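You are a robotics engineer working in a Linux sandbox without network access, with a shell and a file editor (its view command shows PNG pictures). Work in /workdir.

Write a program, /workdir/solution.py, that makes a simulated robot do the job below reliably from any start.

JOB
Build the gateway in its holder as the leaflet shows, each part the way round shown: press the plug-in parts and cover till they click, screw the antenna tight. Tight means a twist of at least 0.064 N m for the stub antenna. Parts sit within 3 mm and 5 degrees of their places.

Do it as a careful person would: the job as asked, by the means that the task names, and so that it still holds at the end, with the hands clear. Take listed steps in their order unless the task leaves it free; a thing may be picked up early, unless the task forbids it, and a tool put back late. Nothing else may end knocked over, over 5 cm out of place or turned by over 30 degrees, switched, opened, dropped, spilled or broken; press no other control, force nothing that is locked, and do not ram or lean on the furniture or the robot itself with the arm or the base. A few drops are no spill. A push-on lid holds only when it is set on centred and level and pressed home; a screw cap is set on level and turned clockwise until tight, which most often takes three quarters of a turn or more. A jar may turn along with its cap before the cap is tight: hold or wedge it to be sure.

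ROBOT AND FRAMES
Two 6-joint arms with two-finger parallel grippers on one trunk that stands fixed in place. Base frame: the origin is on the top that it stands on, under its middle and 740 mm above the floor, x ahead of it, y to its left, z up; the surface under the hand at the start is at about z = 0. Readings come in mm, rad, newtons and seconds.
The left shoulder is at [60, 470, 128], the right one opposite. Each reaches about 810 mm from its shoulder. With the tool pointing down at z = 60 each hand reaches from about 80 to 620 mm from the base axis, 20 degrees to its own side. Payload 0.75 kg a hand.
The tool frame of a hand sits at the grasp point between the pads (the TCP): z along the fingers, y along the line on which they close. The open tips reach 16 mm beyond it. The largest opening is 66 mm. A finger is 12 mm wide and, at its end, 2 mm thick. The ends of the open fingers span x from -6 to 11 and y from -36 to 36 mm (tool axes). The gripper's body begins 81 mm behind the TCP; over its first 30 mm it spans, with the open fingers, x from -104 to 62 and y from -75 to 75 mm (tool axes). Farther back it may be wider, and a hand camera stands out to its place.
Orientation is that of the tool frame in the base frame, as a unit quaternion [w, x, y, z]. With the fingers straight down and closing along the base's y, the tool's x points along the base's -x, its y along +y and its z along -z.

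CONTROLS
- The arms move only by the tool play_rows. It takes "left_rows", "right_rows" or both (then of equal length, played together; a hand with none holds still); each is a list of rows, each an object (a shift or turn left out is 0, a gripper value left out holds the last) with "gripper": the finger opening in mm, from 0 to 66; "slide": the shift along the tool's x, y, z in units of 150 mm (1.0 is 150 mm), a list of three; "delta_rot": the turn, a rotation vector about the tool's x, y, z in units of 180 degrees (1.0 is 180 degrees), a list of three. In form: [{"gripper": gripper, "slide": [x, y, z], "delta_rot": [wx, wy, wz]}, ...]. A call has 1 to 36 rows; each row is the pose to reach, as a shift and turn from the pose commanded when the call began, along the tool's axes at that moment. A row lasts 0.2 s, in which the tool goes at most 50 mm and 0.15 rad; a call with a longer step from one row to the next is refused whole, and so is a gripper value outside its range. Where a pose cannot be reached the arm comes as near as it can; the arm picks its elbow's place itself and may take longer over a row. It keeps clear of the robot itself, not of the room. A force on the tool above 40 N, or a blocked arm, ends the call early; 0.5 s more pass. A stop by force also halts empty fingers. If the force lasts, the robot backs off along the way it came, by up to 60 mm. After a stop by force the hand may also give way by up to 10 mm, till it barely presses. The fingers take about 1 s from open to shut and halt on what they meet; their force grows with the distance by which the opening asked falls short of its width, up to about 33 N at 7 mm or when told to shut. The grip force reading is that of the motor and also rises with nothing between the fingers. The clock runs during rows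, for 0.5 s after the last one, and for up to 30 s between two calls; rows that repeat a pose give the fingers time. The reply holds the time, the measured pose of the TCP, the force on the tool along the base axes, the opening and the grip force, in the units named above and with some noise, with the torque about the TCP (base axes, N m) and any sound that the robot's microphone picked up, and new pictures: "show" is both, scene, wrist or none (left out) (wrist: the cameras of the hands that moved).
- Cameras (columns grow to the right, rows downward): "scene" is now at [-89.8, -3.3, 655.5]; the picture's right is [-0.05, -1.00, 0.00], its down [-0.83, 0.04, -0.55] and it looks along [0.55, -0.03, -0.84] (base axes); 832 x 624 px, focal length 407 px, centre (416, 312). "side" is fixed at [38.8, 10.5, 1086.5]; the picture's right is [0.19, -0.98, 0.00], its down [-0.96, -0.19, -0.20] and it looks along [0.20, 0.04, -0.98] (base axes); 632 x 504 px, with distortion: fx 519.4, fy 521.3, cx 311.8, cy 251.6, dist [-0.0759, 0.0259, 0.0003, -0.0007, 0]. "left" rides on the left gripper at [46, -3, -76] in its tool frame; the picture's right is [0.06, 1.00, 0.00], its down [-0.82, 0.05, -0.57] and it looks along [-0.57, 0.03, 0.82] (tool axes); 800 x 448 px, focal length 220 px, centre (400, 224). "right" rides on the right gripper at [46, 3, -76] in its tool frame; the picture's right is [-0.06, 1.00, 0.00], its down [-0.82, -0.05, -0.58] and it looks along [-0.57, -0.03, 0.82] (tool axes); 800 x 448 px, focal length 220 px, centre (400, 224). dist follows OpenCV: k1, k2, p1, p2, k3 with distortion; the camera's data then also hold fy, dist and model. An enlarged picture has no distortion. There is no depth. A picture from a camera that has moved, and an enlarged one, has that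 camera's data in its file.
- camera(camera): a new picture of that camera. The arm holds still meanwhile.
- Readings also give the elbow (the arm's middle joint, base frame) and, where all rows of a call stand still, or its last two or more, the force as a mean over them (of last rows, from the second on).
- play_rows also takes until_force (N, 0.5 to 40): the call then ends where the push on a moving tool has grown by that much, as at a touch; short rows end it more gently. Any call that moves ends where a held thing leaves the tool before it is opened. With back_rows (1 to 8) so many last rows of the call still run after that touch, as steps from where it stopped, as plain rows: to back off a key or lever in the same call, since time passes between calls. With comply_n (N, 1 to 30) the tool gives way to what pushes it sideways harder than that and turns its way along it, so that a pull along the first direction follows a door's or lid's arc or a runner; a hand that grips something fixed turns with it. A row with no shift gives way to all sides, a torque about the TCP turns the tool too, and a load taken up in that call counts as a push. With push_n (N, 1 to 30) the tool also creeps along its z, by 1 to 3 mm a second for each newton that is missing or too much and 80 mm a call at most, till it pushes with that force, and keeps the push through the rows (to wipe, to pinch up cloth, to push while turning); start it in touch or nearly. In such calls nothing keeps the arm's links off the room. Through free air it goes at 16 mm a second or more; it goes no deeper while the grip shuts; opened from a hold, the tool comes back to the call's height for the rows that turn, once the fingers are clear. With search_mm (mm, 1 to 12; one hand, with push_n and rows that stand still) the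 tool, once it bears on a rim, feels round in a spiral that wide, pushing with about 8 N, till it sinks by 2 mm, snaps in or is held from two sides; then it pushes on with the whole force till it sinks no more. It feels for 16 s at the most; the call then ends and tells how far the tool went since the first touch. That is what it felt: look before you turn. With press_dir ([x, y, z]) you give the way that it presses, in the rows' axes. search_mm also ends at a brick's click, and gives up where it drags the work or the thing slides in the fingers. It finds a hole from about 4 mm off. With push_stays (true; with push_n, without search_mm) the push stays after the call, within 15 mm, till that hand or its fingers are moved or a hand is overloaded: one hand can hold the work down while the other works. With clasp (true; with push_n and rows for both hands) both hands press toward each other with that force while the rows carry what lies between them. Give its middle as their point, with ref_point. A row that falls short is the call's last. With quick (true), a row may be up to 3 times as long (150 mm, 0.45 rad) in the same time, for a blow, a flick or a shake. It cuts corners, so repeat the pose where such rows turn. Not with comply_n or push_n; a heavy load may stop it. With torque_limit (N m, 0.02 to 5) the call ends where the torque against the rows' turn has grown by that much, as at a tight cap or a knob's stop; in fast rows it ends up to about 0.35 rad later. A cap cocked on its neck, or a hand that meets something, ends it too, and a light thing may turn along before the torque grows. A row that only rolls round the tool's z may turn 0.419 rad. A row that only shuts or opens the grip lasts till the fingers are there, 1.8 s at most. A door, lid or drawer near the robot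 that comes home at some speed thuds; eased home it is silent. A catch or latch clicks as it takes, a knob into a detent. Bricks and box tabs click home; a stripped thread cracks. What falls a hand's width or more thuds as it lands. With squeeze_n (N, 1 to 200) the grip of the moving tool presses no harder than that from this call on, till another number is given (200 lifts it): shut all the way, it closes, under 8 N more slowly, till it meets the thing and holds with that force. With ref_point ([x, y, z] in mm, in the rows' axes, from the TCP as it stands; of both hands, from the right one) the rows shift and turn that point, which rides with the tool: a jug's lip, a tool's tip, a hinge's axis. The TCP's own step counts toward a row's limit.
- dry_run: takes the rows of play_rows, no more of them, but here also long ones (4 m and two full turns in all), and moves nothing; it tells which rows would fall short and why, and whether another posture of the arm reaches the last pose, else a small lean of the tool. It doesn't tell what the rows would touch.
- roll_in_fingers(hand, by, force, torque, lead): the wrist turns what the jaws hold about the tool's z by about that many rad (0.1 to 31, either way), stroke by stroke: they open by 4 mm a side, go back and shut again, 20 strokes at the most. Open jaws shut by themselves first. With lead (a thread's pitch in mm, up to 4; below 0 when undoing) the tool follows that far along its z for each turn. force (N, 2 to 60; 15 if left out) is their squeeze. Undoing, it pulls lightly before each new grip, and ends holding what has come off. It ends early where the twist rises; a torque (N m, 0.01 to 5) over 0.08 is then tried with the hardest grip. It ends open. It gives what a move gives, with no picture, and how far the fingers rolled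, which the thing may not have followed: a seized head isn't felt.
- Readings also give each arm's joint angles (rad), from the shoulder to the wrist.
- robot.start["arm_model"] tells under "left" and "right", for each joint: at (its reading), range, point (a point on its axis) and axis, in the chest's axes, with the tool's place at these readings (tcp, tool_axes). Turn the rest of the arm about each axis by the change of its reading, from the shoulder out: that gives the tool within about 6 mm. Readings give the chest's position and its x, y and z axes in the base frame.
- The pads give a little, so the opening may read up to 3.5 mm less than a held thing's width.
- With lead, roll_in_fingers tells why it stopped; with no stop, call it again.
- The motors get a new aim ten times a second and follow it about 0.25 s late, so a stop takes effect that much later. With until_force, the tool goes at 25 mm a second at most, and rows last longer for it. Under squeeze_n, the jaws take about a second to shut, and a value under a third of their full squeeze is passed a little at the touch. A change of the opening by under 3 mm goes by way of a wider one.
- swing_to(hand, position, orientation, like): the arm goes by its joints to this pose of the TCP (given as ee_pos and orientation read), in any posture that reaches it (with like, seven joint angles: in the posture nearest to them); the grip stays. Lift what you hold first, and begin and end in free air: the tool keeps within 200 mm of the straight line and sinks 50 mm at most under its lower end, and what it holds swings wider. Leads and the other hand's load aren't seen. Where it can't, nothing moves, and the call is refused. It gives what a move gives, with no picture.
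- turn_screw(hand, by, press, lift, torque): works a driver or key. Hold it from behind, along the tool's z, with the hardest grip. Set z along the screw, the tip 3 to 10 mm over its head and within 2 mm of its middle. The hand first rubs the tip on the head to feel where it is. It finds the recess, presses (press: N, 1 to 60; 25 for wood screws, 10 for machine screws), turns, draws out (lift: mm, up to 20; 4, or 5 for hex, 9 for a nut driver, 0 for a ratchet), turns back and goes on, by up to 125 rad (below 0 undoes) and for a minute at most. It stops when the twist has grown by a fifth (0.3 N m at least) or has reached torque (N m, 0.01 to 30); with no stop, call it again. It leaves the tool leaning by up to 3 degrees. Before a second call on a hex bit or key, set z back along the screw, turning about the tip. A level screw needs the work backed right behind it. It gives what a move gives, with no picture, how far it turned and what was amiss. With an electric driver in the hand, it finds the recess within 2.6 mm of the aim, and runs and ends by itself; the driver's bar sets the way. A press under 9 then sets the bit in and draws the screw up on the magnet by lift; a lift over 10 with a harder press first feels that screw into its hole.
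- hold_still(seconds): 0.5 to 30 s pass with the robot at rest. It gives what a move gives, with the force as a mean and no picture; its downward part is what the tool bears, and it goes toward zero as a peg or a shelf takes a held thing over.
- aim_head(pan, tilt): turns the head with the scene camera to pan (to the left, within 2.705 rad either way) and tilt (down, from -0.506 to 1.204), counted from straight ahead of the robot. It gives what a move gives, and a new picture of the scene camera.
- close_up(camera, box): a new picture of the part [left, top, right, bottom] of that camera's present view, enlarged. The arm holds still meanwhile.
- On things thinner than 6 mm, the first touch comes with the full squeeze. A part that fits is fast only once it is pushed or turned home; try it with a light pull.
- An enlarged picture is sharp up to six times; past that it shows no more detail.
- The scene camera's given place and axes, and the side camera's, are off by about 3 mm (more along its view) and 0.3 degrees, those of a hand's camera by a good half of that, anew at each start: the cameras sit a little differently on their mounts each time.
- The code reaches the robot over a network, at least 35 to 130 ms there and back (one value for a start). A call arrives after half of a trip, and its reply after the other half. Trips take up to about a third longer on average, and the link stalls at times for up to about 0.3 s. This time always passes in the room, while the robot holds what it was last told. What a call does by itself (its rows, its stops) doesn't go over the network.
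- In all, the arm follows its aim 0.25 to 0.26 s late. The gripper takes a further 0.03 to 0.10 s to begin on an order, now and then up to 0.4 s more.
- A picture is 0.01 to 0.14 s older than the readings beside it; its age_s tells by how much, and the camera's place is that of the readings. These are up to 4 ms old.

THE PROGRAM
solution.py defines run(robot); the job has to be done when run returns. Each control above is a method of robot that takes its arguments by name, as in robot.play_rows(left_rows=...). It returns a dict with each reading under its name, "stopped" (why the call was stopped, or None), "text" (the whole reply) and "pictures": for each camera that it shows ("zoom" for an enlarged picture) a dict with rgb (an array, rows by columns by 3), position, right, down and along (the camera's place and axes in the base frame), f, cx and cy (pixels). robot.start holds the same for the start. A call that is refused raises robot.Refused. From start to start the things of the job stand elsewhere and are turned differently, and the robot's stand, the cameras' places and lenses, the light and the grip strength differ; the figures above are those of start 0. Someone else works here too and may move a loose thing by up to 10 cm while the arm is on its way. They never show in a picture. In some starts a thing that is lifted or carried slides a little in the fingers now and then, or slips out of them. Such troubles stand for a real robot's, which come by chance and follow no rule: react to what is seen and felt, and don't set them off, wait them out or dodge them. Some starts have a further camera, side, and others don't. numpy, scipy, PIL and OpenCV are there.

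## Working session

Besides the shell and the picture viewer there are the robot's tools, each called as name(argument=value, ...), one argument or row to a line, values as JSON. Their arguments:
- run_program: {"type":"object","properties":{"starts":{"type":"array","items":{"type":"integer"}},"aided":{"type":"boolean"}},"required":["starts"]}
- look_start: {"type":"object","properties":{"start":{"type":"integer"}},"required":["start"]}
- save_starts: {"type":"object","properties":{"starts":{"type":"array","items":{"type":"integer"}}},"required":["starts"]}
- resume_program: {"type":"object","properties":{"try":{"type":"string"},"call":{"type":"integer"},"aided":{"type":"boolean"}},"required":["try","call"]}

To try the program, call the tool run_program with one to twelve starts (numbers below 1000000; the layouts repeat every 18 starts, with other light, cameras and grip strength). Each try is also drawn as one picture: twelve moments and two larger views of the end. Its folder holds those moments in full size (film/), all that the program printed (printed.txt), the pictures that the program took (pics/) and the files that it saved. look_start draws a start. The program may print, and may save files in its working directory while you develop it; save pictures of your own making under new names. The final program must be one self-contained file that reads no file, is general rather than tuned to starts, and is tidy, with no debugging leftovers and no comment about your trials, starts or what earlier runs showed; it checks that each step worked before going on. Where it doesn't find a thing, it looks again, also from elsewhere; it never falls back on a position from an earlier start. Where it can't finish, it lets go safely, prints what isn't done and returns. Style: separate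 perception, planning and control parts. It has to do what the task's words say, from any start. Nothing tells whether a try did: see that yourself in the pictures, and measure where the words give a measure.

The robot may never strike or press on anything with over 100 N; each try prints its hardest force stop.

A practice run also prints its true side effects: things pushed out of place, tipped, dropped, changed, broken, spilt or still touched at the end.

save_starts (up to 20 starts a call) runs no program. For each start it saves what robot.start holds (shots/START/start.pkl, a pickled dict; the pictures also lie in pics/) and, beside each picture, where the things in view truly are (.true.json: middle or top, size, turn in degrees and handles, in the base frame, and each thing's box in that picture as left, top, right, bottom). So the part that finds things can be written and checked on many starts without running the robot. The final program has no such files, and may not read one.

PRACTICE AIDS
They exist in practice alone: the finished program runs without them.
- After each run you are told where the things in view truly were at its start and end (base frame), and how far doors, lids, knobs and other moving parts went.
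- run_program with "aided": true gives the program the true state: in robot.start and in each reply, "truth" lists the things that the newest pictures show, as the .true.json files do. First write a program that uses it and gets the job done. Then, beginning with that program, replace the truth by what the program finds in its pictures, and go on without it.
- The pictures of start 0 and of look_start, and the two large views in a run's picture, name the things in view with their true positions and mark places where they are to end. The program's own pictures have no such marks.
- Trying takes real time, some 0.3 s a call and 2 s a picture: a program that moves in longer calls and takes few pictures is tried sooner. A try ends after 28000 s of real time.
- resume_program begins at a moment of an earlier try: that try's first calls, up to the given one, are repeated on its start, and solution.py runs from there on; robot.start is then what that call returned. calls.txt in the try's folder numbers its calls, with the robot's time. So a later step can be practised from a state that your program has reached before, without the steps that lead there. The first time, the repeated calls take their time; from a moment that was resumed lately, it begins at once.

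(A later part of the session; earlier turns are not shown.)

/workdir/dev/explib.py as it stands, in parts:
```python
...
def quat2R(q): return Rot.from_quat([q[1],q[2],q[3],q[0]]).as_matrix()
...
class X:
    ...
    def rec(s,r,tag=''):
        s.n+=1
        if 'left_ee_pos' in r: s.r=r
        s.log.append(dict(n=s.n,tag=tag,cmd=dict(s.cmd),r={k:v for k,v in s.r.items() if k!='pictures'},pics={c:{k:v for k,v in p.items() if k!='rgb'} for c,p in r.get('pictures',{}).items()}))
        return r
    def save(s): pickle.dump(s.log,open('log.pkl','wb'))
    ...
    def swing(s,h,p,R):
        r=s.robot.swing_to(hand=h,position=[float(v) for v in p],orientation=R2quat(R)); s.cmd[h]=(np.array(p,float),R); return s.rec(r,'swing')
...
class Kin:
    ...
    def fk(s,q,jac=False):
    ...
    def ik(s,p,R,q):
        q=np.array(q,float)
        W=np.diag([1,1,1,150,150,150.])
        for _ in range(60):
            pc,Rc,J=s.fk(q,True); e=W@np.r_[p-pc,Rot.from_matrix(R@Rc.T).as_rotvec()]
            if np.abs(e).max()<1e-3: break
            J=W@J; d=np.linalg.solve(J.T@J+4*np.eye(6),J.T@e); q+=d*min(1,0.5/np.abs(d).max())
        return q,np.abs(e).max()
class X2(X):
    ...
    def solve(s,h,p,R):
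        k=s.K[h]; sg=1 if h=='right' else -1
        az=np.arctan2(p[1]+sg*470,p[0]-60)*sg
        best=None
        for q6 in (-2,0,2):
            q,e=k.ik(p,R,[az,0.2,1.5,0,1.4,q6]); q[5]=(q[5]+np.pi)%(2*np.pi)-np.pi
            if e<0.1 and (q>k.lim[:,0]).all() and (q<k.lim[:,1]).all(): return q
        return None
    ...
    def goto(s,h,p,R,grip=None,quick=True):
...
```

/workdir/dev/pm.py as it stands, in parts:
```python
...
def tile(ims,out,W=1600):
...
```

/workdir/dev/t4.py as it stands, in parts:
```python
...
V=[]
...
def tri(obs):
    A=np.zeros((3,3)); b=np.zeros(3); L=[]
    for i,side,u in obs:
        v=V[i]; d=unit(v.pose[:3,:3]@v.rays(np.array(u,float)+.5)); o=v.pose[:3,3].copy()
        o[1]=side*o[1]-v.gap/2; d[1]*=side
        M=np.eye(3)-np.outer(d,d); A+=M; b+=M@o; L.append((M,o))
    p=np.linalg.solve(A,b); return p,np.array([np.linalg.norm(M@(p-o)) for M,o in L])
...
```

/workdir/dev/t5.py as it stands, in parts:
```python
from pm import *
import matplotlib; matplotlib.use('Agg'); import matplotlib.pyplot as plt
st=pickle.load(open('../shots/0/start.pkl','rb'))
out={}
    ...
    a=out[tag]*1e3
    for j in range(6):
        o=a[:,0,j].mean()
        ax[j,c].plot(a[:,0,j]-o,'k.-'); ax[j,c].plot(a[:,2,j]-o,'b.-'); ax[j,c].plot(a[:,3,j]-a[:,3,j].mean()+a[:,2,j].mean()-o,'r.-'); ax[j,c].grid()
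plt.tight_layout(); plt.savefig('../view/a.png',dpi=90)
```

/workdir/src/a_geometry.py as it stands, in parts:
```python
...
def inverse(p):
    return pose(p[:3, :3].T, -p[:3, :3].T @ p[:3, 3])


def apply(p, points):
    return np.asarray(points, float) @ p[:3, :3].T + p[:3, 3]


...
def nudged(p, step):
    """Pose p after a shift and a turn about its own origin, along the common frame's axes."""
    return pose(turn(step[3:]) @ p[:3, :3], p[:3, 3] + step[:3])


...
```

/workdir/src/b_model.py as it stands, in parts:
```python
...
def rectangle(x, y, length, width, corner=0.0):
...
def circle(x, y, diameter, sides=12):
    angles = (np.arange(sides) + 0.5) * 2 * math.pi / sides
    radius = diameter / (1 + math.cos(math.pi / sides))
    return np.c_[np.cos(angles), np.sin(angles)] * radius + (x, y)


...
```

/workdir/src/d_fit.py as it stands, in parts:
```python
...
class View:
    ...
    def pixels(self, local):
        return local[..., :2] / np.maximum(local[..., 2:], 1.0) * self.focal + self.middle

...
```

```bash
cd /workdir/dev && cat > plot.py <<'E'
import numpy as np, cv2
def panel(series,W=780,H=230,title='',x=None):
    im=np.full((H,W,3),255,np.uint8); a=np.concatenate([np.asarray(s) for s,_ in series]); lo,hi=a.min(),a.max(); hi+=1e-9
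    step=10**np.floor(np.log10((hi-lo)/2)); 
    if (hi-lo)/step>10: step*=2
    Y=lambda v:int(H-12-(v-lo)/(hi-lo)*(H-24))
    for g in np.arange(np.ceil(lo/step)*step,hi,step):
        cv2.line(im,(0,Y(g)),(W,Y(g)),(220,220,220)); cv2.putText(im,'%g'%round(g,6),(0,Y(g)),0,.35,(0,0,0))
    for s,c in series:
        xs=np.arange(len(s)) if x is None else np.asarray(x); xs=30+(xs-xs.min())/max(np.ptp(xs),1e-9)*(W-40)
        pts=[(int(u),Y(v)) for u,v in zip(xs,s)]
        for p,q in zip(pts,pts[1:]): cv2.line(im,p,q,c,1,cv2.LINE_AA)
        for p in pts: cv2.circle(im,p,2,c,-1)
    cv2.putText(im,title,(W//2,14),0,.5,(0,0,0)); cv2.rectangle(im,(0,0),(W-1,H-1),(0,0,0)); return im
K,B,R_,G=(0,0,0),(0,0,255),(255,0,0),(0,150,0)
E
python3 - <<'E'
s=open('/workdir/dev/t5.py').read()
s=s.replace("import matplotlib; matplotlib.use('Agg'); import matplotlib.pyplot as plt","from plot import *")
s=s[:s.index('fig,ax')]+'''ims=[]
for j in range(6):
    for tag in out:
        a=out[tag]*1e3; o=a[:,0,j].mean()
        ims.append(panel([(a[:,0,j]-o,K),(a[:,2,j]-o,B),(a[:,3,j]-a[:,3,j].mean()+a[:,2,j].mean()-o,R_)],title=f'{tag} j{j}'))
tile(ims,'../view/a.png')
'''
open('/workdir/dev/t5.py','w').write(s)
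E
python3 t5.py
```

```text
0.84 [ 8.78 13.3  -3.08  2.36  0.81 -1.93] [ -4.92   6.62 -13.86  18.77  12.7  -13.49]
0.85 [ 8.41 13.09 -3.06  2.34  0.83 -1.92] [ -5.18   0.32 -11.84  16.19   9.02  -7.74]
0.85 [ 8.57 13.34 -2.83  2.32  0.77 -1.93] [  3.8    6.14 -12.76  17.15  10.65  -3.33]
0.86 [ 8.32 13.43 -3.18  2.21  0.81 -1.95] [  2.69  -3.52 -14.73  21.13   8.36  -4.75]
0.86 [ 8.63 13.38 -3.23  2.25  0.74 -1.95] [ -1.56  -8.31   1.92  19.03   8.22 -20.87]
0.85 [ 8.54 13.32 -3.66  2.27  0.76 -1.98] [-11.13  -6.98   1.27  22.23   7.59 -20.94]
0.86 [ 8.48 13.47 -3.58  2.27  0.72 -1.99] [  1.13  -0.69   1.22  19.4    6.32 -19.97]
0.81 [ 8.54 13.39 -3.18  2.36  0.65 -2.01] [  7.22  10.3   -3.47  15.85  12.01 -12.38]
0.77 [ 8.74 13.36 -2.64  2.41  0.75 -2.02] [  5.23   4.62  -8.75  21.06   9.32 -17.23]
0.8 [ 8.53 13.15 -3.06  2.39  0.76 -2.04] [  1.21   7.68 -11.57  17.81   0.88 -17.49]
0.78 [ 8.66 13.03 -2.86  2.35  0.79 -2.01] [  0.14   4.38 -14.96  12.52  11.09  -8.79]
0.82 [ 8.77 13.52 -3.07  2.33  0.76 -1.98] [  0.5    1.32 -16.19  14.22  13.79  -6.08]
0.84 [ 8.62 13.53 -2.91  2.23  0.79 -1.97] [ -3.76  -6.46 -11.74  18.49   4.21  -6.12]
0.84 [ 8.76 13.31 -3.3   2.21  0.78 -1.97] [ -8.31  -3.93 -13.68  15.55   7.29 -13.09]
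0.85 [ 8.72 13.47 -3.38  2.18  0.86 -2.01] [ -4.42   8.3  -15.36  20.09   8.89  -7.75]
0.85 [ 8.73 13.61 -3.28  2.19  0.88 -1.99] [ -3.52   8.85  -4.03  16.83  10.35 -13.11]
0.85 [ 8.82 13.58 -2.94  2.18  0.86 -2.  ] [ -2.02  -6.4    1.82  16.64  12.15 -15.22]
0.82 [ 9.14 13.51 -2.57  2.26  0.89 -1.98] [-1.78  8.28  2.92 15.14  7.   -8.86]
0.82 [ 8.81 13.47 -2.73  2.21  0.73 -1.96] [ 5.49  4.72  3.52 11.23  2.93 -0.87]
0.83 [ 9.12 13.55 -2.8   2.39  0.68 -1.89] [  1.66  -0.39   5.87  19.19   4.75 -10.08]
0.84 [ 9.01 13.4  -2.83  2.36  0.7  -1.88] [ -3.25 -10.55  -0.18  18.23   7.25 -21.41]
0.83 [ 9.03 13.5  -2.63  2.33  0.7  -1.88] [ -6.13  -7.1   -4.49  17.65   7.79 -13.24]
0.84 [ 9.31 13.34 -2.92  2.43  0.74 -1.84] [-0.47 -3.39 -6.87 12.75  2.64 -3.77]
0.85 [ 9.03 13.18 -3.17  2.4   0.77 -1.86] [-1.06 -6.14 -9.55 15.74  2.64  3.85]
0.86 [ 8.82 13.3  -3.25  2.4   0.74 -1.88] [  7.51  -2.5  -13.74  18.17   7.68  -5.87]
0.86 [ 9.   13.17 -3.34  2.37  0.72 -1.88] [-0.2   5.78 -8.91 13.59  6.2  -8.27]
0.68 [-4.58  5.43 -2.1   2.06  0.52 -0.36] [ 4.86 -0.8   8.53  3.25  1.94 -1.42]
0.66 [-4.83  5.31 -2.06  2.02  0.52 -0.34] [ 3.12 -5.8  11.78  2.24 -9.37  0.09]
0.67 [-4.66  5.22 -1.86  2.01  0.52 -0.37] [ 3.17 -5.1   8.53  7.37 -7.38  1.35]
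0.66 [-4.46  5.31 -1.39  2.03  0.45 -0.44] [  5.01  -2.67  22.82   5.42 -10.25  -6.22]
0.67 [-4.37  5.18 -1.66  2.    0.44 -0.48] [-2.43  2.21 14.86 -3.96 -6.34  3.44]
0.66 [-4.68  5.33 -1.74  1.99  0.46 -0.43] [  3.98 -14.03  -3.52  -0.24  -2.06  -4.68]
0.66 [-4.58  5.4  -1.71  2.01  0.38 -0.44] [  1.87 -21.11  13.59   6.91   0.14  -9.8 ]
0.79 [-4.86  5.33 -1.91  1.97  0.63 -0.51] [  2.87 -16.45   3.85   4.13  -8.07  -3.92]
0.78 [-4.63  5.26 -1.9   1.98  0.6  -0.5 ] [-5.75 -8.75  0.51  5.16 -2.94 -0.58]
0.68 [-4.53  5.09 -1.78  2.03  0.4  -0.45] [ -4.54 -11.09  -0.72   7.64  -4.41   1.96]
0.67 [-4.52  5.34 -1.55  2.04  0.46 -0.42] [-3.63 -7.29  0.88 -2.09 -5.71 -3.95]
0.65 [-4.5   5.28 -1.83  2.03  0.35 -0.39] [ -4.37 -18.41  -8.8   -0.84  -0.02   0.98]
0.7 [-4.4   5.29 -1.62  1.95  0.52 -0.33] [  4.19 -22.39   2.43  -0.61 -10.43   1.63]
0.7 [-4.35  5.55 -1.47  1.95  0.56 -0.35] [  1.7  -27.28  15.66   5.8   -7.27  -2.45]
0.71 [-4.54  5.67 -1.61  1.92  0.56 -0.37] [  1.14 -22.86  17.92  11.08  -9.27  -1.82]
0.68 [-4.45  5.43 -1.76  1.96  0.48 -0.39] [  3.53 -16.17  17.5    2.87  -2.79   1.95]
0.67 [-4.3   5.41 -1.63  2.01  0.41 -0.4 ] [  6.25 -16.49  11.76   1.01  -1.94   1.54]
0.67 [-4.79  5.51 -1.71  1.98  0.59 -0.38] [-0.24 -1.91 -5.41 -2.5   3.17  3.88]
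0.68 [-4.73  5.28 -1.7   1.98  0.45 -0.32] [-4.59 -0.93  5.86  4.44 -9.04  1.59]
0.69 [-4.57  5.25 -1.65  1.97  0.49 -0.33] [  5.23  -5.21   8.62   1.46 -11.41   0.79]
0.7 [-4.49  5.27 -1.64  1.96  0.5  -0.32] [  0.22 -13.11  13.63  -3.74  -6.13  -3.43]
0.66 [-4.55  5.45 -1.94  2.03  0.4  -0.27] [ -4.11 -14.84  10.65   2.26   2.71  -2.71]
0.67 [-4.74  5.61 -1.34  2.08  0.45 -0.3 ] [ -2.19 -16.86  10.19  -3.2    2.09   1.86]
0.71 [-4.89  5.4  -2.11  2.02  0.38 -0.22] [ -0.78 -28.46  10.51  -3.73 -11.     3.8 ]
0.73 [-4.79  5.43 -1.95  2.06  0.32 -0.24] [  3.67 -21.3   13.1    7.37  -3.24  -1.99]
0.72 [-4.79  5.27 -1.85  2.09  0.31 -0.28] [ -5.43 -20.73  13.33   2.98  -3.64   5.97]
```

View /workdir/view/a.png

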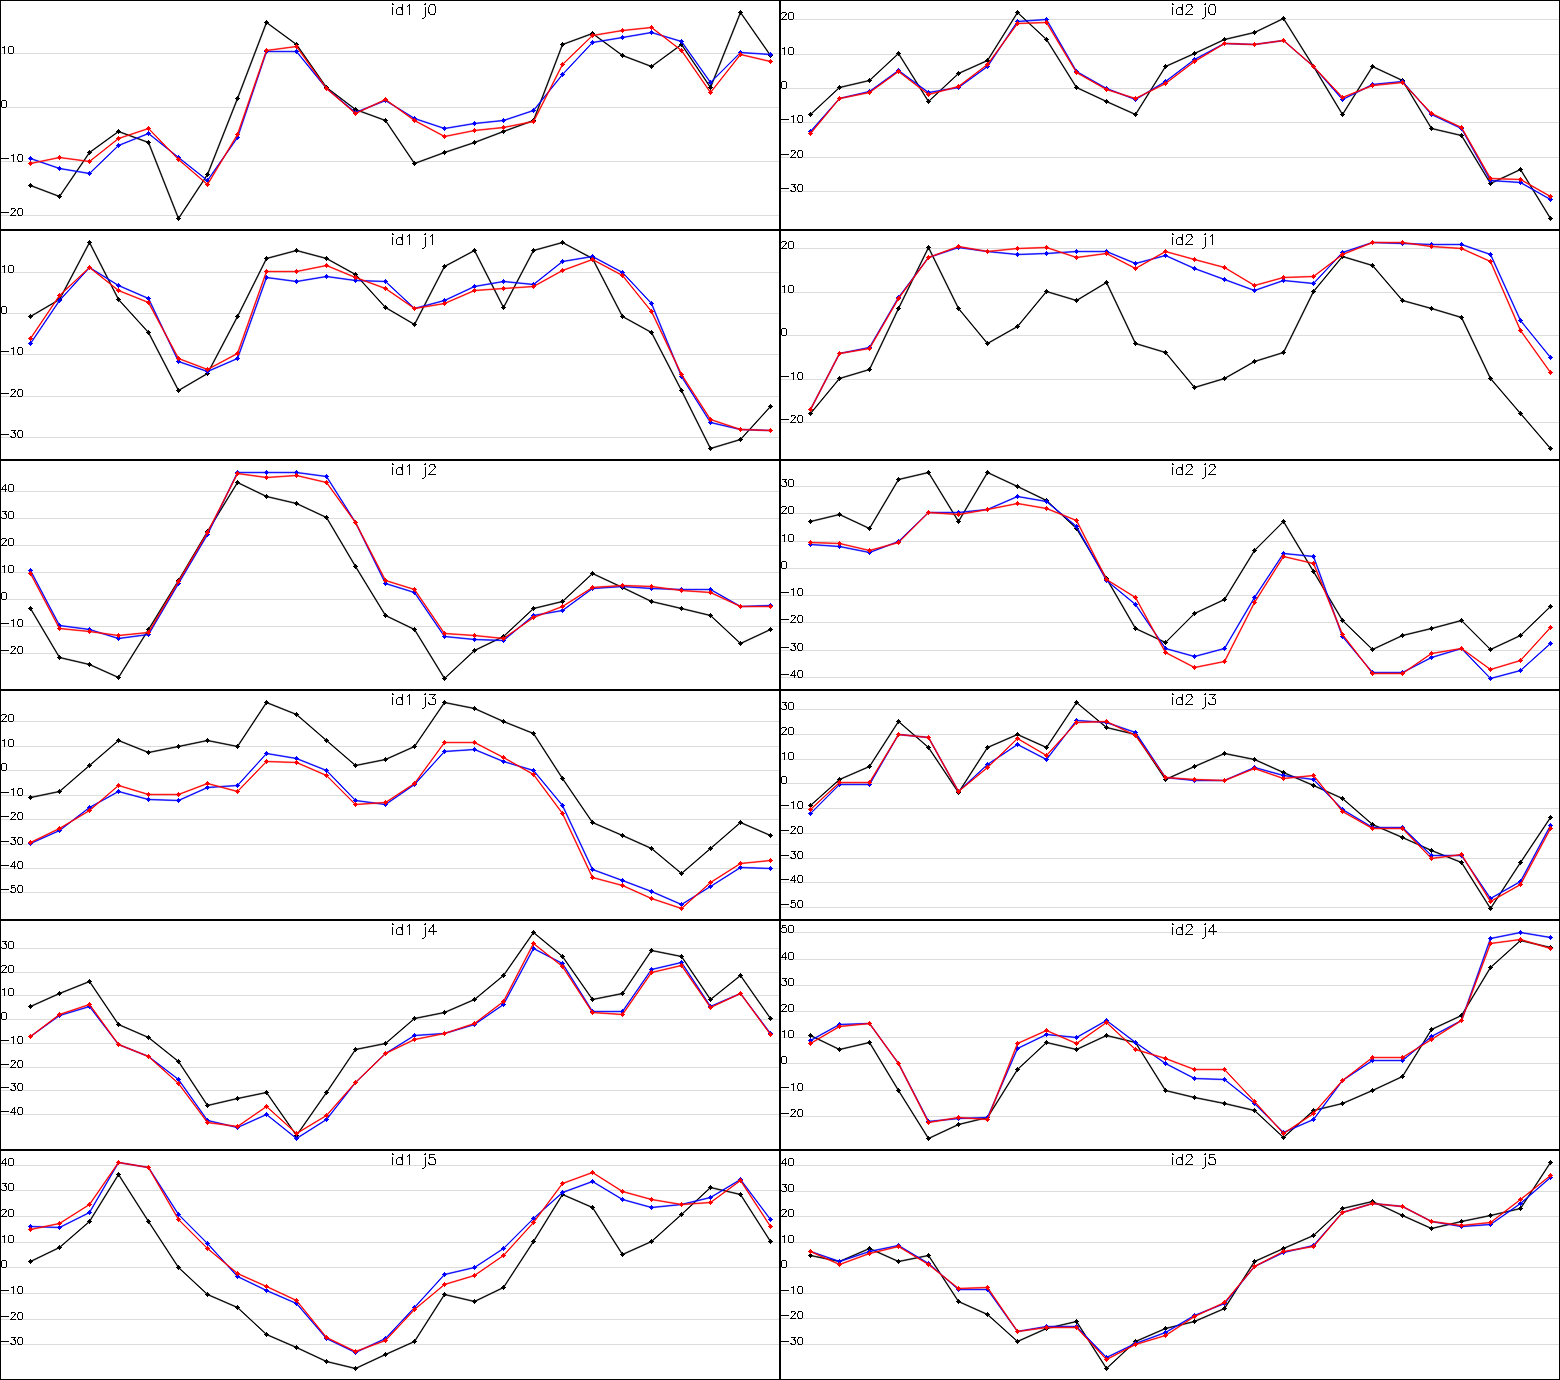

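```bash
cd /workdir && cat > dev/e5.py <<'E'
def run(robot):
    x=X2(robot); t0=time.time(); rng=np.random.default_rng(1); H=('left','right')
    P={'left':np.array([280,130,90.]),'right':np.array([330,-90,90.])}
    for h in H:
        x.goto(h,P[h]+[0,0,40],Rd)
        try: x.swing(h,P[h],Rd)
        except robot.Refused as e: print(h,e); x.goto(h,P[h],Rd)
    def both(seq,tag):
        kw={}
        for h in H:
            p0,R0=x.cmd[h]
            kw[h+'_rows']=[dict(slide=(R0.T@(p-p0)/150).tolist(),delta_rot=(Rot.from_matrix(R0.T@R).as_rotvec()/np.pi).tolist()) for p,R in seq[h]]
            x.cmd[h]=seq[h][-1]
        x.rec(robot.play_rows(**kw),tag)
    for i in range(6): both({h:[(P[h],Rd)] for h in H},'noop')
    for i in range(3): x.rec(robot.hold_still(seconds=2),'noop')
    for a in range(3):
        for s in list(range(1,7))+list(range(5,-7,-1))+list(range(-5,1)):
            both({h:[(P[h]+np.eye(3)[a]*s,Rd)] for h in H},'stair%d'%a)
    q0={h:x.solve(h,P[h],Rd) for h in H}
    A=np.array([8,16,16,6,7,7])*1e-3
    for name,pat in(('plain',[0]),('d1',[1.6,-1.4,1.2,-1,.8,0]),('d2',[2.5,-2.2,1.9,-1.6,1.3,-1,.7,0]),('d3',[2,2,-1.5,-1.5,1,1,0]),('side',[3,3,2,1,0])):
        for i in range(10):
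            d=rng.normal(0,.006,6)
            both({h:[x.K[h].fk(q0[h]+d+A*f) for f in pat] for h in H},name)
    x.save(); print(time.time()-t0)
E
cat dev/explib.py dev/e5.py > solution.py
```

```text
(no output)
```

run_program(
  starts=[0],
  aided=true,
)

```text
start 0: the program crashed; ended at 106 s after 106 calls; force stops 0; side effects: none; picture: runs/009_start0/film.png
truly, at the start (base frame, mm): main board middle [116.0, 268.0, 16.0], turned -177.0 degrees; radio module middle [247.0, -271.0, 13.0], turned 177.0 degrees; input module middle [424.0, -56.0, 7.0], turned -85.0 degrees; relay middle [458.0, -233.0, 8.0], turned 176.0 degrees; relay middle [411.0, 48.0, 8.0], turned 66.0 degrees; backup cell middle [413.0, 101.0, 7.0], turned 47.0 degrees; gateway cover middle [366.0, 261.0, 19.0], turned 9.0 degrees; signal terminal middle [449.0, -4.0, 13.0], turned -156.0 degrees; power terminal middle [150.0, -278.0, 13.0], turned 110.0 degrees; stub antenna middle [371.0, -360.0, 35.0], turned -92.0 degrees; gateway housing middle [279.0, 0.0, 16.0], turned -90.0 degrees; gateway leaflet middle [613.0, 55.0, 133.0], turned -96.0 degrees; kitting mat middle [299.0, -282.0, 8.0], turned -92.0 degrees
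truly, at the end (base frame, mm): main board middle [116.0, 268.0, 16.0], turned -177.0 degrees; radio module middle [247.0, -271.0, 13.0], turned 177.0 degrees; input module middle [424.0, -56.0, 7.0], turned -85.0 degrees; relay middle [458.0, -233.0, 8.0], turned 176.0 degrees; relay middle [411.0, 48.0, 8.0], turned 66.0 degrees; backup cell middle [413.0, 101.0, 7.0], turned 47.0 degrees; gateway cover middle [366.0, 261.0, 19.0], turned 9.0 degrees; signal terminal middle [449.0, -4.0, 13.0], turned -156.0 degrees; power terminal middle [150.0, -278.0, 13.0], turned 110.0 degrees; stub antenna middle [371.0, -360.0, 35.0], turned -92.0 degrees; gateway housing middle [279.0, 0.0, 16.0], turned -90.0 degrees; kitting mat middle [299.0, -282.0, 8.0], turned -92.0 degrees; gateway leaflet middle [613.0, 55.0, 133.0], turned -96.0 degrees
Traceback (most recent call last):
  File "solution.py", line 132, in run
    both({h:[x.K[h].fk(q0[h]+d+A*f) for f in pat] for h in H},name)
    ~~~~^^^^^^^^^^^^^^^^^^^^^^^^^^^^^^^^^^^^^^^^^^^^^^^^^^^^^^^^^^^
  File "solution.py", line 121, in both
    x.rec(robot.play_rows(**kw),tag)
          ~~~~~~~~~~~~~~~^^^^^^
Refused: row 2 steps farther than a row can; nothing moved
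```

```bash
cd /workdir && python3 - <<'E'
s=open('dev/e5.py').read()
s=s.replace("A=np.array([8,16,16,6,7,7])*1e-3","x.save(); A=np.array([8,14,-14,6,7,7])*1e-3")
s=s.replace("('d2',[2.5,-2.2,1.9,-1.6,1.3,-1,.7,0]),('d3',[2,2,-1.5,-1.5,1,1,0]),('side',[3,3,2,1,0])","('d3',[1.5,1.5,-1.2,-1.2,1,1,0]),('side',[2,2,1,0]),('side2',[2,2,1.6,1.2,.8,.4,0,0])")
s=s.replace("for h in H},name)","for h in H},name); x.save()")
open('dev/e5.py','w').write(s)
E
cat dev/explib.py dev/e5.py > solution.py
```

```text
(no output)
```

run_program(
  starts=[0],
  aided=true,
)

```text
start 0: the program ran to its end; ended at 163 s after 135 calls; force stops 0; side effects: none; picture: runs/010_start0/film.png
truly, at the start (base frame, mm): main board middle [116.0, 268.0, 16.0], turned -177.0 degrees; radio module middle [247.0, -271.0, 13.0], turned 177.0 degrees; input module middle [424.0, -56.0, 7.0], turned -85.0 degrees; relay middle [458.0, -233.0, 8.0], turned 176.0 degrees; relay middle [411.0, 48.0, 8.0], turned 66.0 degrees; backup cell middle [413.0, 101.0, 7.0], turned 47.0 degrees; gateway cover middle [366.0, 261.0, 19.0], turned 9.0 degrees; signal terminal middle [449.0, -4.0, 13.0], turned -156.0 degrees; power terminal middle [150.0, -278.0, 13.0], turned 110.0 degrees; stub antenna middle [371.0, -360.0, 35.0], turned -92.0 degrees; gateway housing middle [279.0, 0.0, 16.0], turned -90.0 degrees; gateway leaflet middle [613.0, 55.0, 133.0], turned -96.0 degrees; kitting mat middle [299.0, -282.0, 8.0], turned -92.0 degrees
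truly, at the end (base frame, mm): main board middle [116.0, 268.0, 16.0], turned -177.0 degrees; radio module middle [247.0, -271.0, 13.0], turned 177.0 degrees; input module middle [424.0, -56.0, 7.0], turned -85.0 degrees; relay middle [458.0, -233.0, 8.0], turned 176.0 degrees; relay middle [411.0, 48.0, 8.0], turned 66.0 degrees; backup cell middle [413.0, 101.0, 7.0], turned 47.0 degrees; gateway cover middle [366.0, 261.0, 19.0], turned 9.0 degrees; signal terminal middle [449.0, -4.0, 13.0], turned -156.0 degrees; power terminal middle [150.0, -278.0, 13.0], turned 110.0 degrees; stub antenna middle [371.0, -360.0, 35.0], turned -92.0 degrees; gateway housing middle [279.0, 0.0, 16.0], turned -90.0 degrees; kitting mat middle [299.0, -282.0, 8.0], turned -92.0 degrees; gateway leaflet middle [613.0, 55.0, 133.0], turned -96.0 degrees
145.7817838191986
```

```bash
cd /workdir/dev && cat > t6.py <<'E'
from pm import *
from plot import *
st=pickle.load(open('../shots/0/start.pkl','rb'))
L=pickle.load(open('../runs/010_start0/log.pkl','rb'))
print([e['tag'] for e in L[:6]])
D={}
for h in('left','right'):
    k=Kin(st,h); rows=[]
    for e in L:
        r=e['r']; q=np.array(r[h+'_joint angles'])[Kin.J]; p=np.array(r[h+'_ee_pos']); R=quat2R(r[h+'_orientation'])
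        qc,_=k.ik(*e['cmd'][h],q); qr,_=k.ik(p,R,q)
        rows.append((e['tag'],e['cmd'][h][0],p,qc,q,qr,np.array(r[h+'_wrist_force']),r['time_s']))
    D[h]=rows
    for r in rows:
        if r[0] in('noop','swing'): print(h,r[0],r[7],r[2]-r[1],(r[3]-r[4])*1e3,(r[3]-r[5])*1e3,r[6])
    for t in('plain','d1','d3','side','side2'):
        E=np.array([r[2]-r[1] for r in rows if r[0]==t]); Q=np.array([r[3]-r[4] for r in rows if r[0]==t])*1e3
        print(h,t,'mean',E.mean(0),'sd',E.std(0),'q',Q.mean(0),Q.std(0))
ims=[]
for j in range(3):
    for h in D:
        S=[r for r in D[h] if r[0].startswith('stair')]; o=S[0][1][j]
        ims.append(panel([([r[1][j]-o for r in S],K),([r[2][j]-o for r in S],B)],title=f'{h} {"xyz"[j]}',H=170))
for j in range(6):
    for h in D:
        S=[r for r in D[h] if r[0].startswith('stair')]; o=S[0][3][j]
        ims.append(panel([([(r[3][j]-o)*1e3 for r in S],K),([(r[4][j]-o)*1e3 for r in S],R_),([(r[5][j]-o)*1e3 for r in S],B)],title=f'{h} j{j}',H=170))
tile(ims,'../view/a.png')
E
python3 t6.py
```

```text
['', 'swing', '', 'swing', 'noop', 'noop']
left swing 2.6 [-1.6  0.5 -2.7] [-4.02 -5.5  -2.87  2.7  -1.75 -5.12] [-3.13 -4.92 -2.58  1.05 -1.39 -3.54] [ 0.2 -0.3  1.1]
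left swing 5.0 [-1.7  0.9 -4. ] [-4.02 -5.5  -6.87  2.7   1.25 -5.12] [-2.8  -5.43 -6.55  1.05  3.09 -3.22] [-1.7  0.7  2.1]
left noop 5.8 [-1.8  1.  -4.1] [-4.02 -5.5  -6.87  2.7   1.25 -5.12] [-3.41 -6.16 -5.85  2.21  1.44 -4.28] [-1.2  0.4  1.8]
left noop 6.7 [-1.9  1.  -4.1] [-4.02 -5.5  -6.87  2.7   1.25 -5.12] [-2.79 -6.65 -5.14  0.4   0.14 -2.94] [-0.9  0.2  1.1]
left noop 7.5 [-1.9  1.  -4.2] [-4.02 -5.5  -6.87  2.7   1.25 -5.12] [-2.79 -6.78 -5.31  0.4   0.44 -2.94] [-0.7  0.7  2.4]
left noop 8.3 [-1.9  1.1 -4.3] [-4.02 -6.5  -6.87  2.7   1.25 -5.12] [-2.66 -6.66 -5.85  0.4   0.86 -2.81] [-0.1  1.8  1.3]
left noop 9.2 [-1.9  1.1 -4.4] [-4.02 -6.5  -6.87  2.7   1.25 -5.12] [-2.66 -6.79 -6.03  0.4   1.16 -2.81] [-1.2  1.2  1.4]
left noop 10.0 [-1.9  1.2 -4.5] [-4.02 -6.5  -6.87  2.7   1.25 -5.12] [-2.52 -6.67 -6.57  0.4   1.59 -2.68] [-0.7  0.2  1.4]
left noop 12.6 [-1.9  1.4 -5. ] [-2.02 -6.5  -7.87  0.7   1.25 -3.12] [-2.79 -7.83 -6.69  1.57  1.19 -3.41] [-0.9  1.7  1.3]
left noop 15.2 [-1.9  1.5 -5.2] [-2.02 -6.5  -7.87  0.7   1.25 -3.12] [-1.83 -8.49 -6.45 -0.24  0.53 -1.73] [-1.   0.4  2. ]
left noop 17.9 [-1.9  1.6 -5.4] [-2.02 -6.5  -7.87  0.7   1.25 -3.12] [-1.69 -8.5  -7.17 -0.24  1.25 -1.6 ] [-1.3  0.9  0.6]
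left plain mean [-2.36  3.09 -9.77] sd [1.43 0.85 2.66] q [ -1.47 -16.97 -10.29   0.59   0.1    0.83] [3.59 5.66 2.75 1.94 2.44 1.65]
left d1 mean [-2.26  2.76 -9.77] sd [0.7  0.85 0.7 ] q [ -1.33 -19.17  -7.54   0.19  -2.93  -1.43] [1.3  2.52 2.72 1.48 2.82 2.52]
left d3 mean [-2.58  1.8  -8.32] sd [0.65 0.89 0.76] q [ -3.13 -17.22  -4.74  -0.59  -4.33  -1.64] [1.74 2.69 2.78 1.14 2.32 2.76]
left side mean [ -2.67   0.26 -11.14] sd [0.34 0.39 0.49] q [ -4.18 -27.22  -0.58  -2.23  -2.83  -2.75] [1.62 1.8  2.78 2.19 2.69 2.8 ]
left side2 mean [ -3.02   0.11 -11.23] sd [0.47 0.44 0.36] q [ -5.53 -27.05  -0.94  -1.51  -2.23  -4.67] [1.27 1.79 2.96 1.75 2.88 1.8 ]
right swing 2.6 [-0.3 -0.4  0.1] [-0.42 -0.29  0.41 -0.46 -3.71 -0.91] [ 0.2  -0.31  0.78 -0.82 -3.19 -2.01] [-1.5 -5.  -2.9]
right swing 5.0 [-1.2 -0.4 -3.6] [-2.55 -3.71 -6.39 -1.29  3.26 -3.6 ] [-1.69 -5.03 -4.39  0.21  2.21 -3.75] [0.3 1.3 2.1]
right noop 5.8 [-1.1 -0.6 -4.1] [-2.55 -3.71 -8.39 -1.29  5.26 -3.6 ] [-1.27 -5.2  -5.86  0.21  3.85 -3.32] [0.4 1.9 2.9]
right noop 6.7 [-1.2 -0.7 -4.3] [-2.55 -5.71 -8.39 -1.29  5.26 -3.6 ] [-1.32 -4.94 -6.97  0.21  4.71 -3.38] [-0.2  1.1  3.8]
right noop 7.5 [-1.2 -0.7 -4.5] [-2.55 -5.71 -8.39  0.71  5.26 -3.6 ] [-0.62 -5.91 -6.11 -1.49  3.65 -2.17] [0.1 0.6 2.4]
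right noop 8.3 [-1.6 -0.7 -5. ] [-2.55 -5.71 -8.39  0.71  5.26 -3.6 ] [-1.81 -6.74 -6.5  -0.3   3.25 -3.72] [0.6 0.9 3.5]
right noop 9.2 [-1.6 -0.8 -5.1] [-2.55 -5.71 -9.39  0.71  5.26 -3.6 ] [-1.69 -6.58 -7.12 -0.29  3.71 -3.6 ] [ 1.  -0.1  2.6]
right noop 10.0 [-1.6 -0.9 -5.3] [-2.55 -5.71 -9.39  0.71  5.26 -3.6 ] [-1.56 -6.52 -7.92 -0.29  4.44 -3.47] [ 0.7 -0.1  3.1]
right noop 12.6 [-1.4 -1.2 -5.7] [-2.55 -5.71 -9.39  0.71  5.26 -3.6 ] [-0.84 -6.51 -9.33 -0.28  5.85 -2.75] [-0.8 -1.   1.6]
right noop 15.2 [-1.4 -1.4 -6.1] [-2.55 -6.71 -9.39  0.71  5.26 -3.6 ] [-1.09 -7.47 -9.18  0.92  5.02 -3.36] [-0.8 -1.1  1.7]
right noop 17.9 [-1.6 -1.6 -6.4] [ -2.55  -6.71 -11.39   0.71   5.26  -3.6 ] [ -1.19  -6.87 -11.21   0.92   6.45  -3.46] [-1.4 -1.6  0.5]
right plain mean [ -3.03  -3.29 -12.51] sd [1.41 0.81 2.85] q [ -2.   -19.59 -12.     1.49  -0.98  -2.25] [2.9  5.52 2.94 1.94 3.87 3.57]
right d1 mean [ -2.32  -2.9  -12.07] sd [0.57 0.79 1.23] q [ -0.65 -20.99  -8.16  -0.2   -2.11  -1.12] [1.38 2.08 3.78 1.07 2.6  1.67]
right d3 mean [ -3.34  -1.75 -10.71] sd [0.5  1.03 0.41] q [ -3.45 -18.53  -6.96  -1.68  -2.81  -0.93] [1.58 1.78 3.47 1.43 3.25 2.56]
right side mean [ -3.32  -0.42 -15.51] sd [0.49 0.43 0.39] q [ -4.8  -32.73  -0.69  -1.62  -3.71  -5.03] [1.66 1.76 3.31 1.95 2.85 2.12]
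right side2 mean [ -3.18  -0.63 -14.92] sd [0.73 0.37 0.52] q [ -4.36 -30.96  -1.75  -2.2   -2.92  -3.15] [2.24 1.33 2.95 1.76 3.22 2.05]
```

View /workdir/view/a.png

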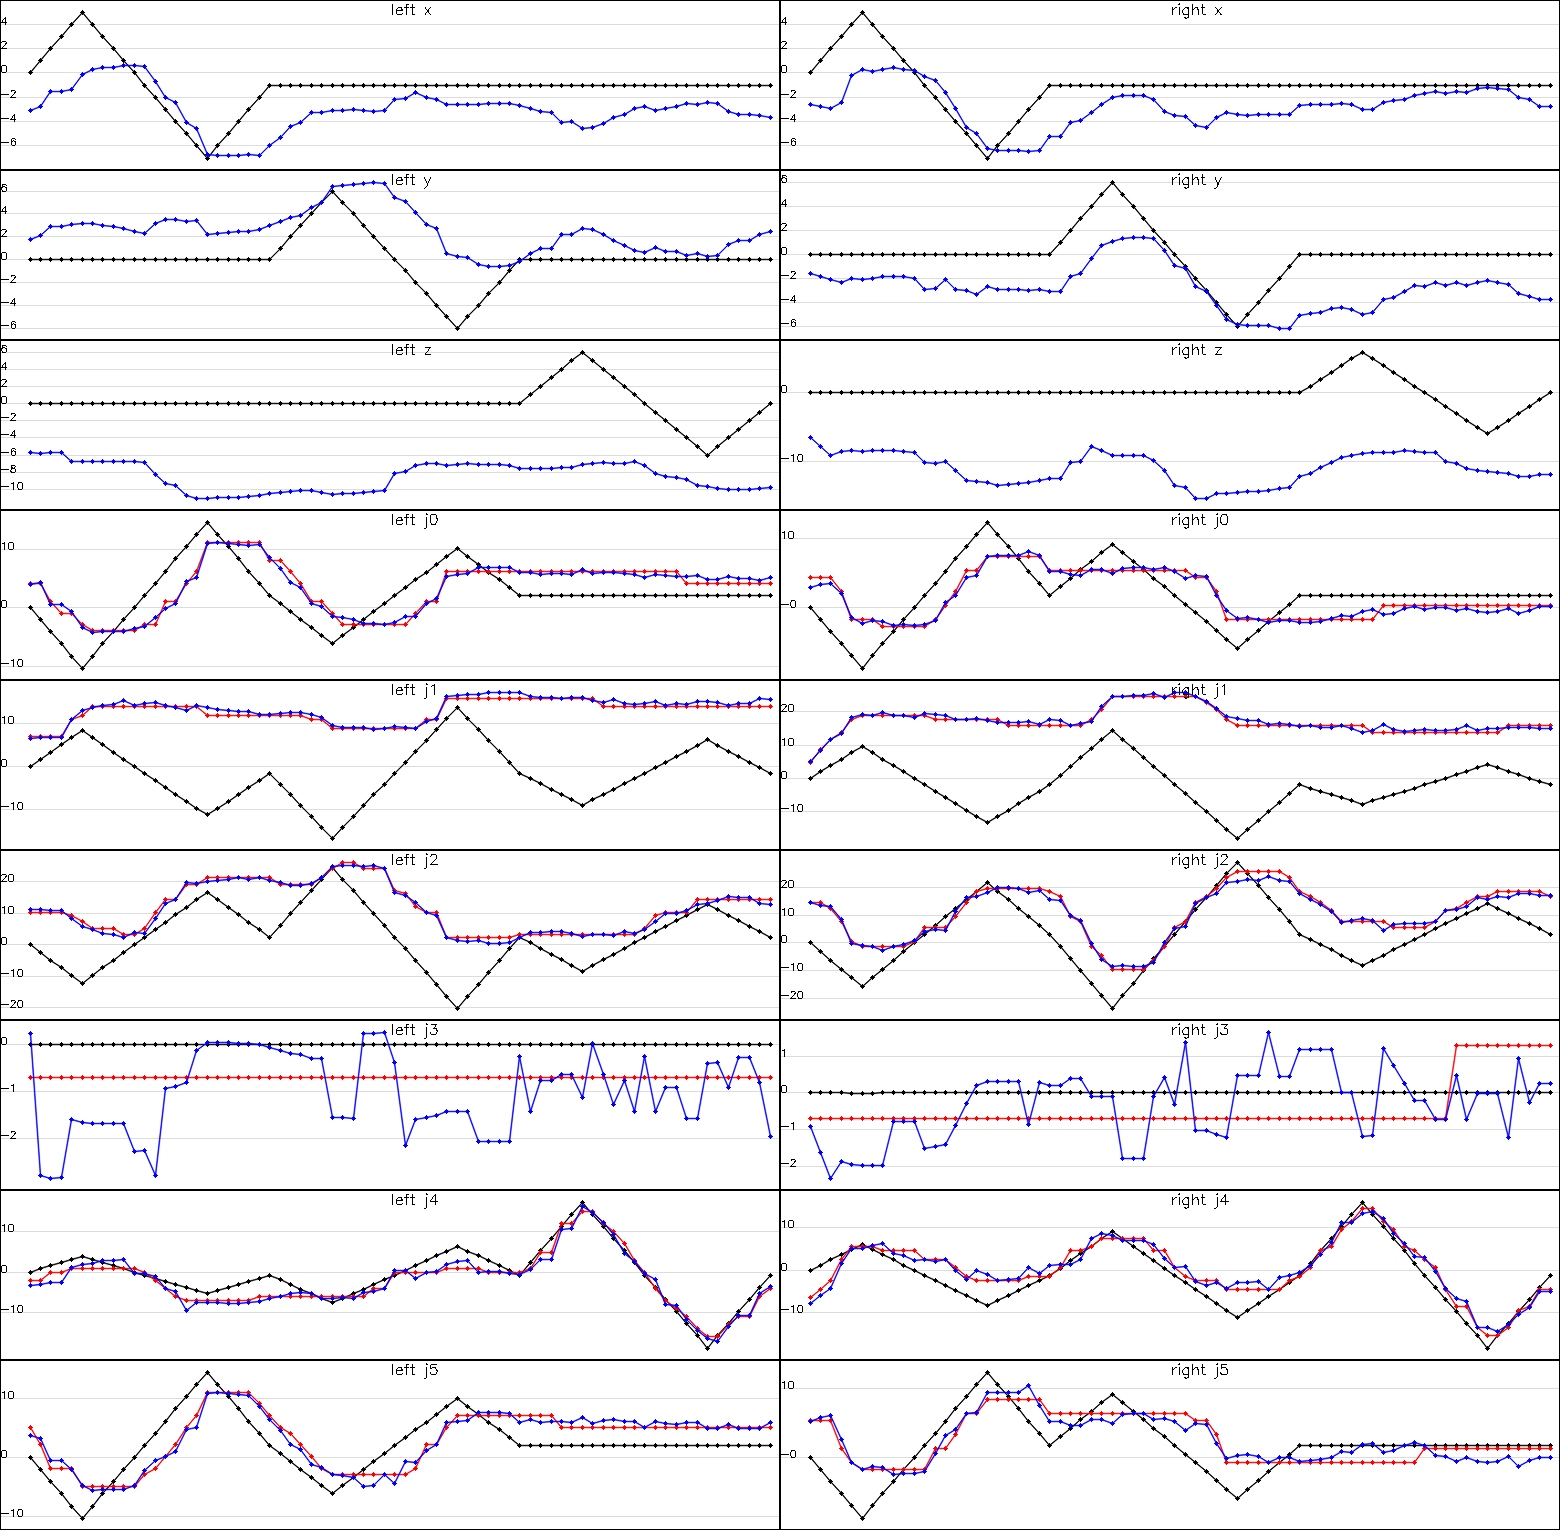

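```bash
cd /workdir/dev && cat >> t4.py <<'E'
from scipy.optimize import least_squares
OBS={'tip top':[(1,-1,(105,145)),(1,1,(661,178)),(3,-1,(200,150)),(3,1,(569,173)),(5,-1,(294,155)),(5,1,(478,168)),(7,-1,(361,159)),(7,1,(411,164))],
'tip top outer':[(1,-1,(92,143)),(1,1,(673,178)),(3,-1,(187,149)),(3,1,(582,173)),(5,-1,(281,154)),(5,1,(491,168)),(7,-1,(349,158)),(7,1,(424,164))],
'tip bot':[(1,-1,(118,222)),(1,1,(641,251)),(3,-1,(207,227)),(3,1,(555,247)),(5,-1,(296,231)),(5,1,(469,242)),(7,-1,(360,234)),(7,1,(406,238))],
'notch inner':[(0,-1,(196,216)),(0,1,(588,236)),(2,-1,(253,219)),(2,1,(532,233)),(4,-1,(308,222)),(4,1,(477,230))],
'root bot':[(0,-1,(222,407)),(2,-1,(266,410)),(4,-1,(309,411)),(6,-1,(344,412)),(4,1,(462,414))],
'round end inner':[(0,-1,(47,313)),(2,-1,(140,317)),(4,-1,(235,317)),(6,-1,(303,320)),(0,1,(705,335)),(2,1,(621,334)),(4,1,(537,332)),(6,1,(476,330))],
'round end outer':[(4,-1,(76,313)),(6,-1,(145,316)),(2,1,(766,337)),(4,1,(684,334)),(6,1,(623,331))],
'hole tip':[(1,-1,(45,266)),(1,1,(707,302)),(3,-1,(152,271)),(3,1,(605,296)),(5,-1,(258,277)),(5,1,(502,290)),(7,-1,(334,282)),(7,1,(427,288))]}
X0=np.concatenate([np.zeros(6)]+[tri(o)[0] for o in OBS.values()])
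def res(x):
    C=nudged(V[0].pose,x[:6]); r=list(x[:6]/[2,2,2,.004,.004,.004])
    for k,o in enumerate(OBS.values()):
        p=x[6+3*k:9+3*k]
        for i,s,u in o:
            v=V[i]; r+=list(v.pixels(apply(inverse(C),[p[0],s*(p[1]+v.gap/2),p[2]]))-np.array(u)-.5)
    return r
s=least_squares(res,X0,loss='soft_l1'); print(s.x[:6]*[1,1,1,57,57,57],np.std(s.fun))
for k,n in enumerate(OBS): print(n,s.x[6+3*k:9+3*k])
# stiffness
st=pickle.load(open('../shots/0/start.pkl','rb'))
L=pickle.load(open('../runs/010_start0/log.pkl','rb'))
for h in('left','right'):
    k=Kin(st,h); E=[];Tq=[]
    for e in L[4:]:
        r=e['r']; q=np.array(r[h+'_joint angles'])[Kin.J]; qc,_=k.ik(*e['cmd'][h],q); J=k.fk(q,True)[2].copy(); J[:3]/=1000
        E.append(qc-q); Tq.append(J.T@np.r_[r[h+'_wrist_force'],r[h+'_torque']])
    E=np.array(E);Tq=np.array(Tq)
    for j in range(6):
        c=np.polyfit(E[:,j],Tq[:,j],1); print(h,j,c,np.corrcoef(E[:,j],Tq[:,j])[0,1].round(2))
print(L[20]['r']['text'])
E
python3 t4.py | tail -30
```

```text
left 4 [92.42 -0.32] 0.31
left 5 [-13.84   0.  ] -0.78
right 0 [-27.73   0.02] -0.36
right 1 [-11.77  -0.17] -0.14
right 2 [-254.66   -2.25] -0.84
right 3 [-26.25   0.03] -0.29
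right 4 [149.24  -0.15] 0.45
right 5 [-14.51  -0.02] -0.79
time_s: 24.6
left_ee_pos: [281.4, 133.0, 83.3]
left_orientation: [-0.005, 0.001, 1.0, 0.009]
left_wrist_force: [-2.9, 4.7, 0.0]
left_torque: [0.0, -0.01, -0.02]
left_finger_gap: 65.9
left_finger_force: 0.0
left_joint angles: [0.99, 0.253, 0.0, 1.733, 0.0, 1.176, 0.988]
left_elbow: [133.0, 359.0, 404.0]
right_ee_pos: [331.3, -91.8, 81.6]
right_orientation: [-0.006, 0.0, 1.0, -0.01]
right_wrist_force: [-0.3, -0.2, 0.9]
right_torque: [-0.08, 0.02, -0.03]
right_finger_gap: 65.9
right_finger_force: 0.1
right_joint angles: [0.948, 0.45, 0.0, 1.429, 0.0, 1.285, 0.948]
right_elbow: [167.0, -319.8, 371.9]
left joints allow a turn about the tool's z of: [4.014, -1.92]
right joints allow a turn about the tool's z of: [2.094, -4.014]
chest position: [-0.2, -0.0, 128.1]
chest axes: [[1.0, 0.0, 0.0], [0.0, 1.0, 0.0], [0.0, 0.0, 1.0]]
head pan, tilt: [-0.047, 0.99]
```

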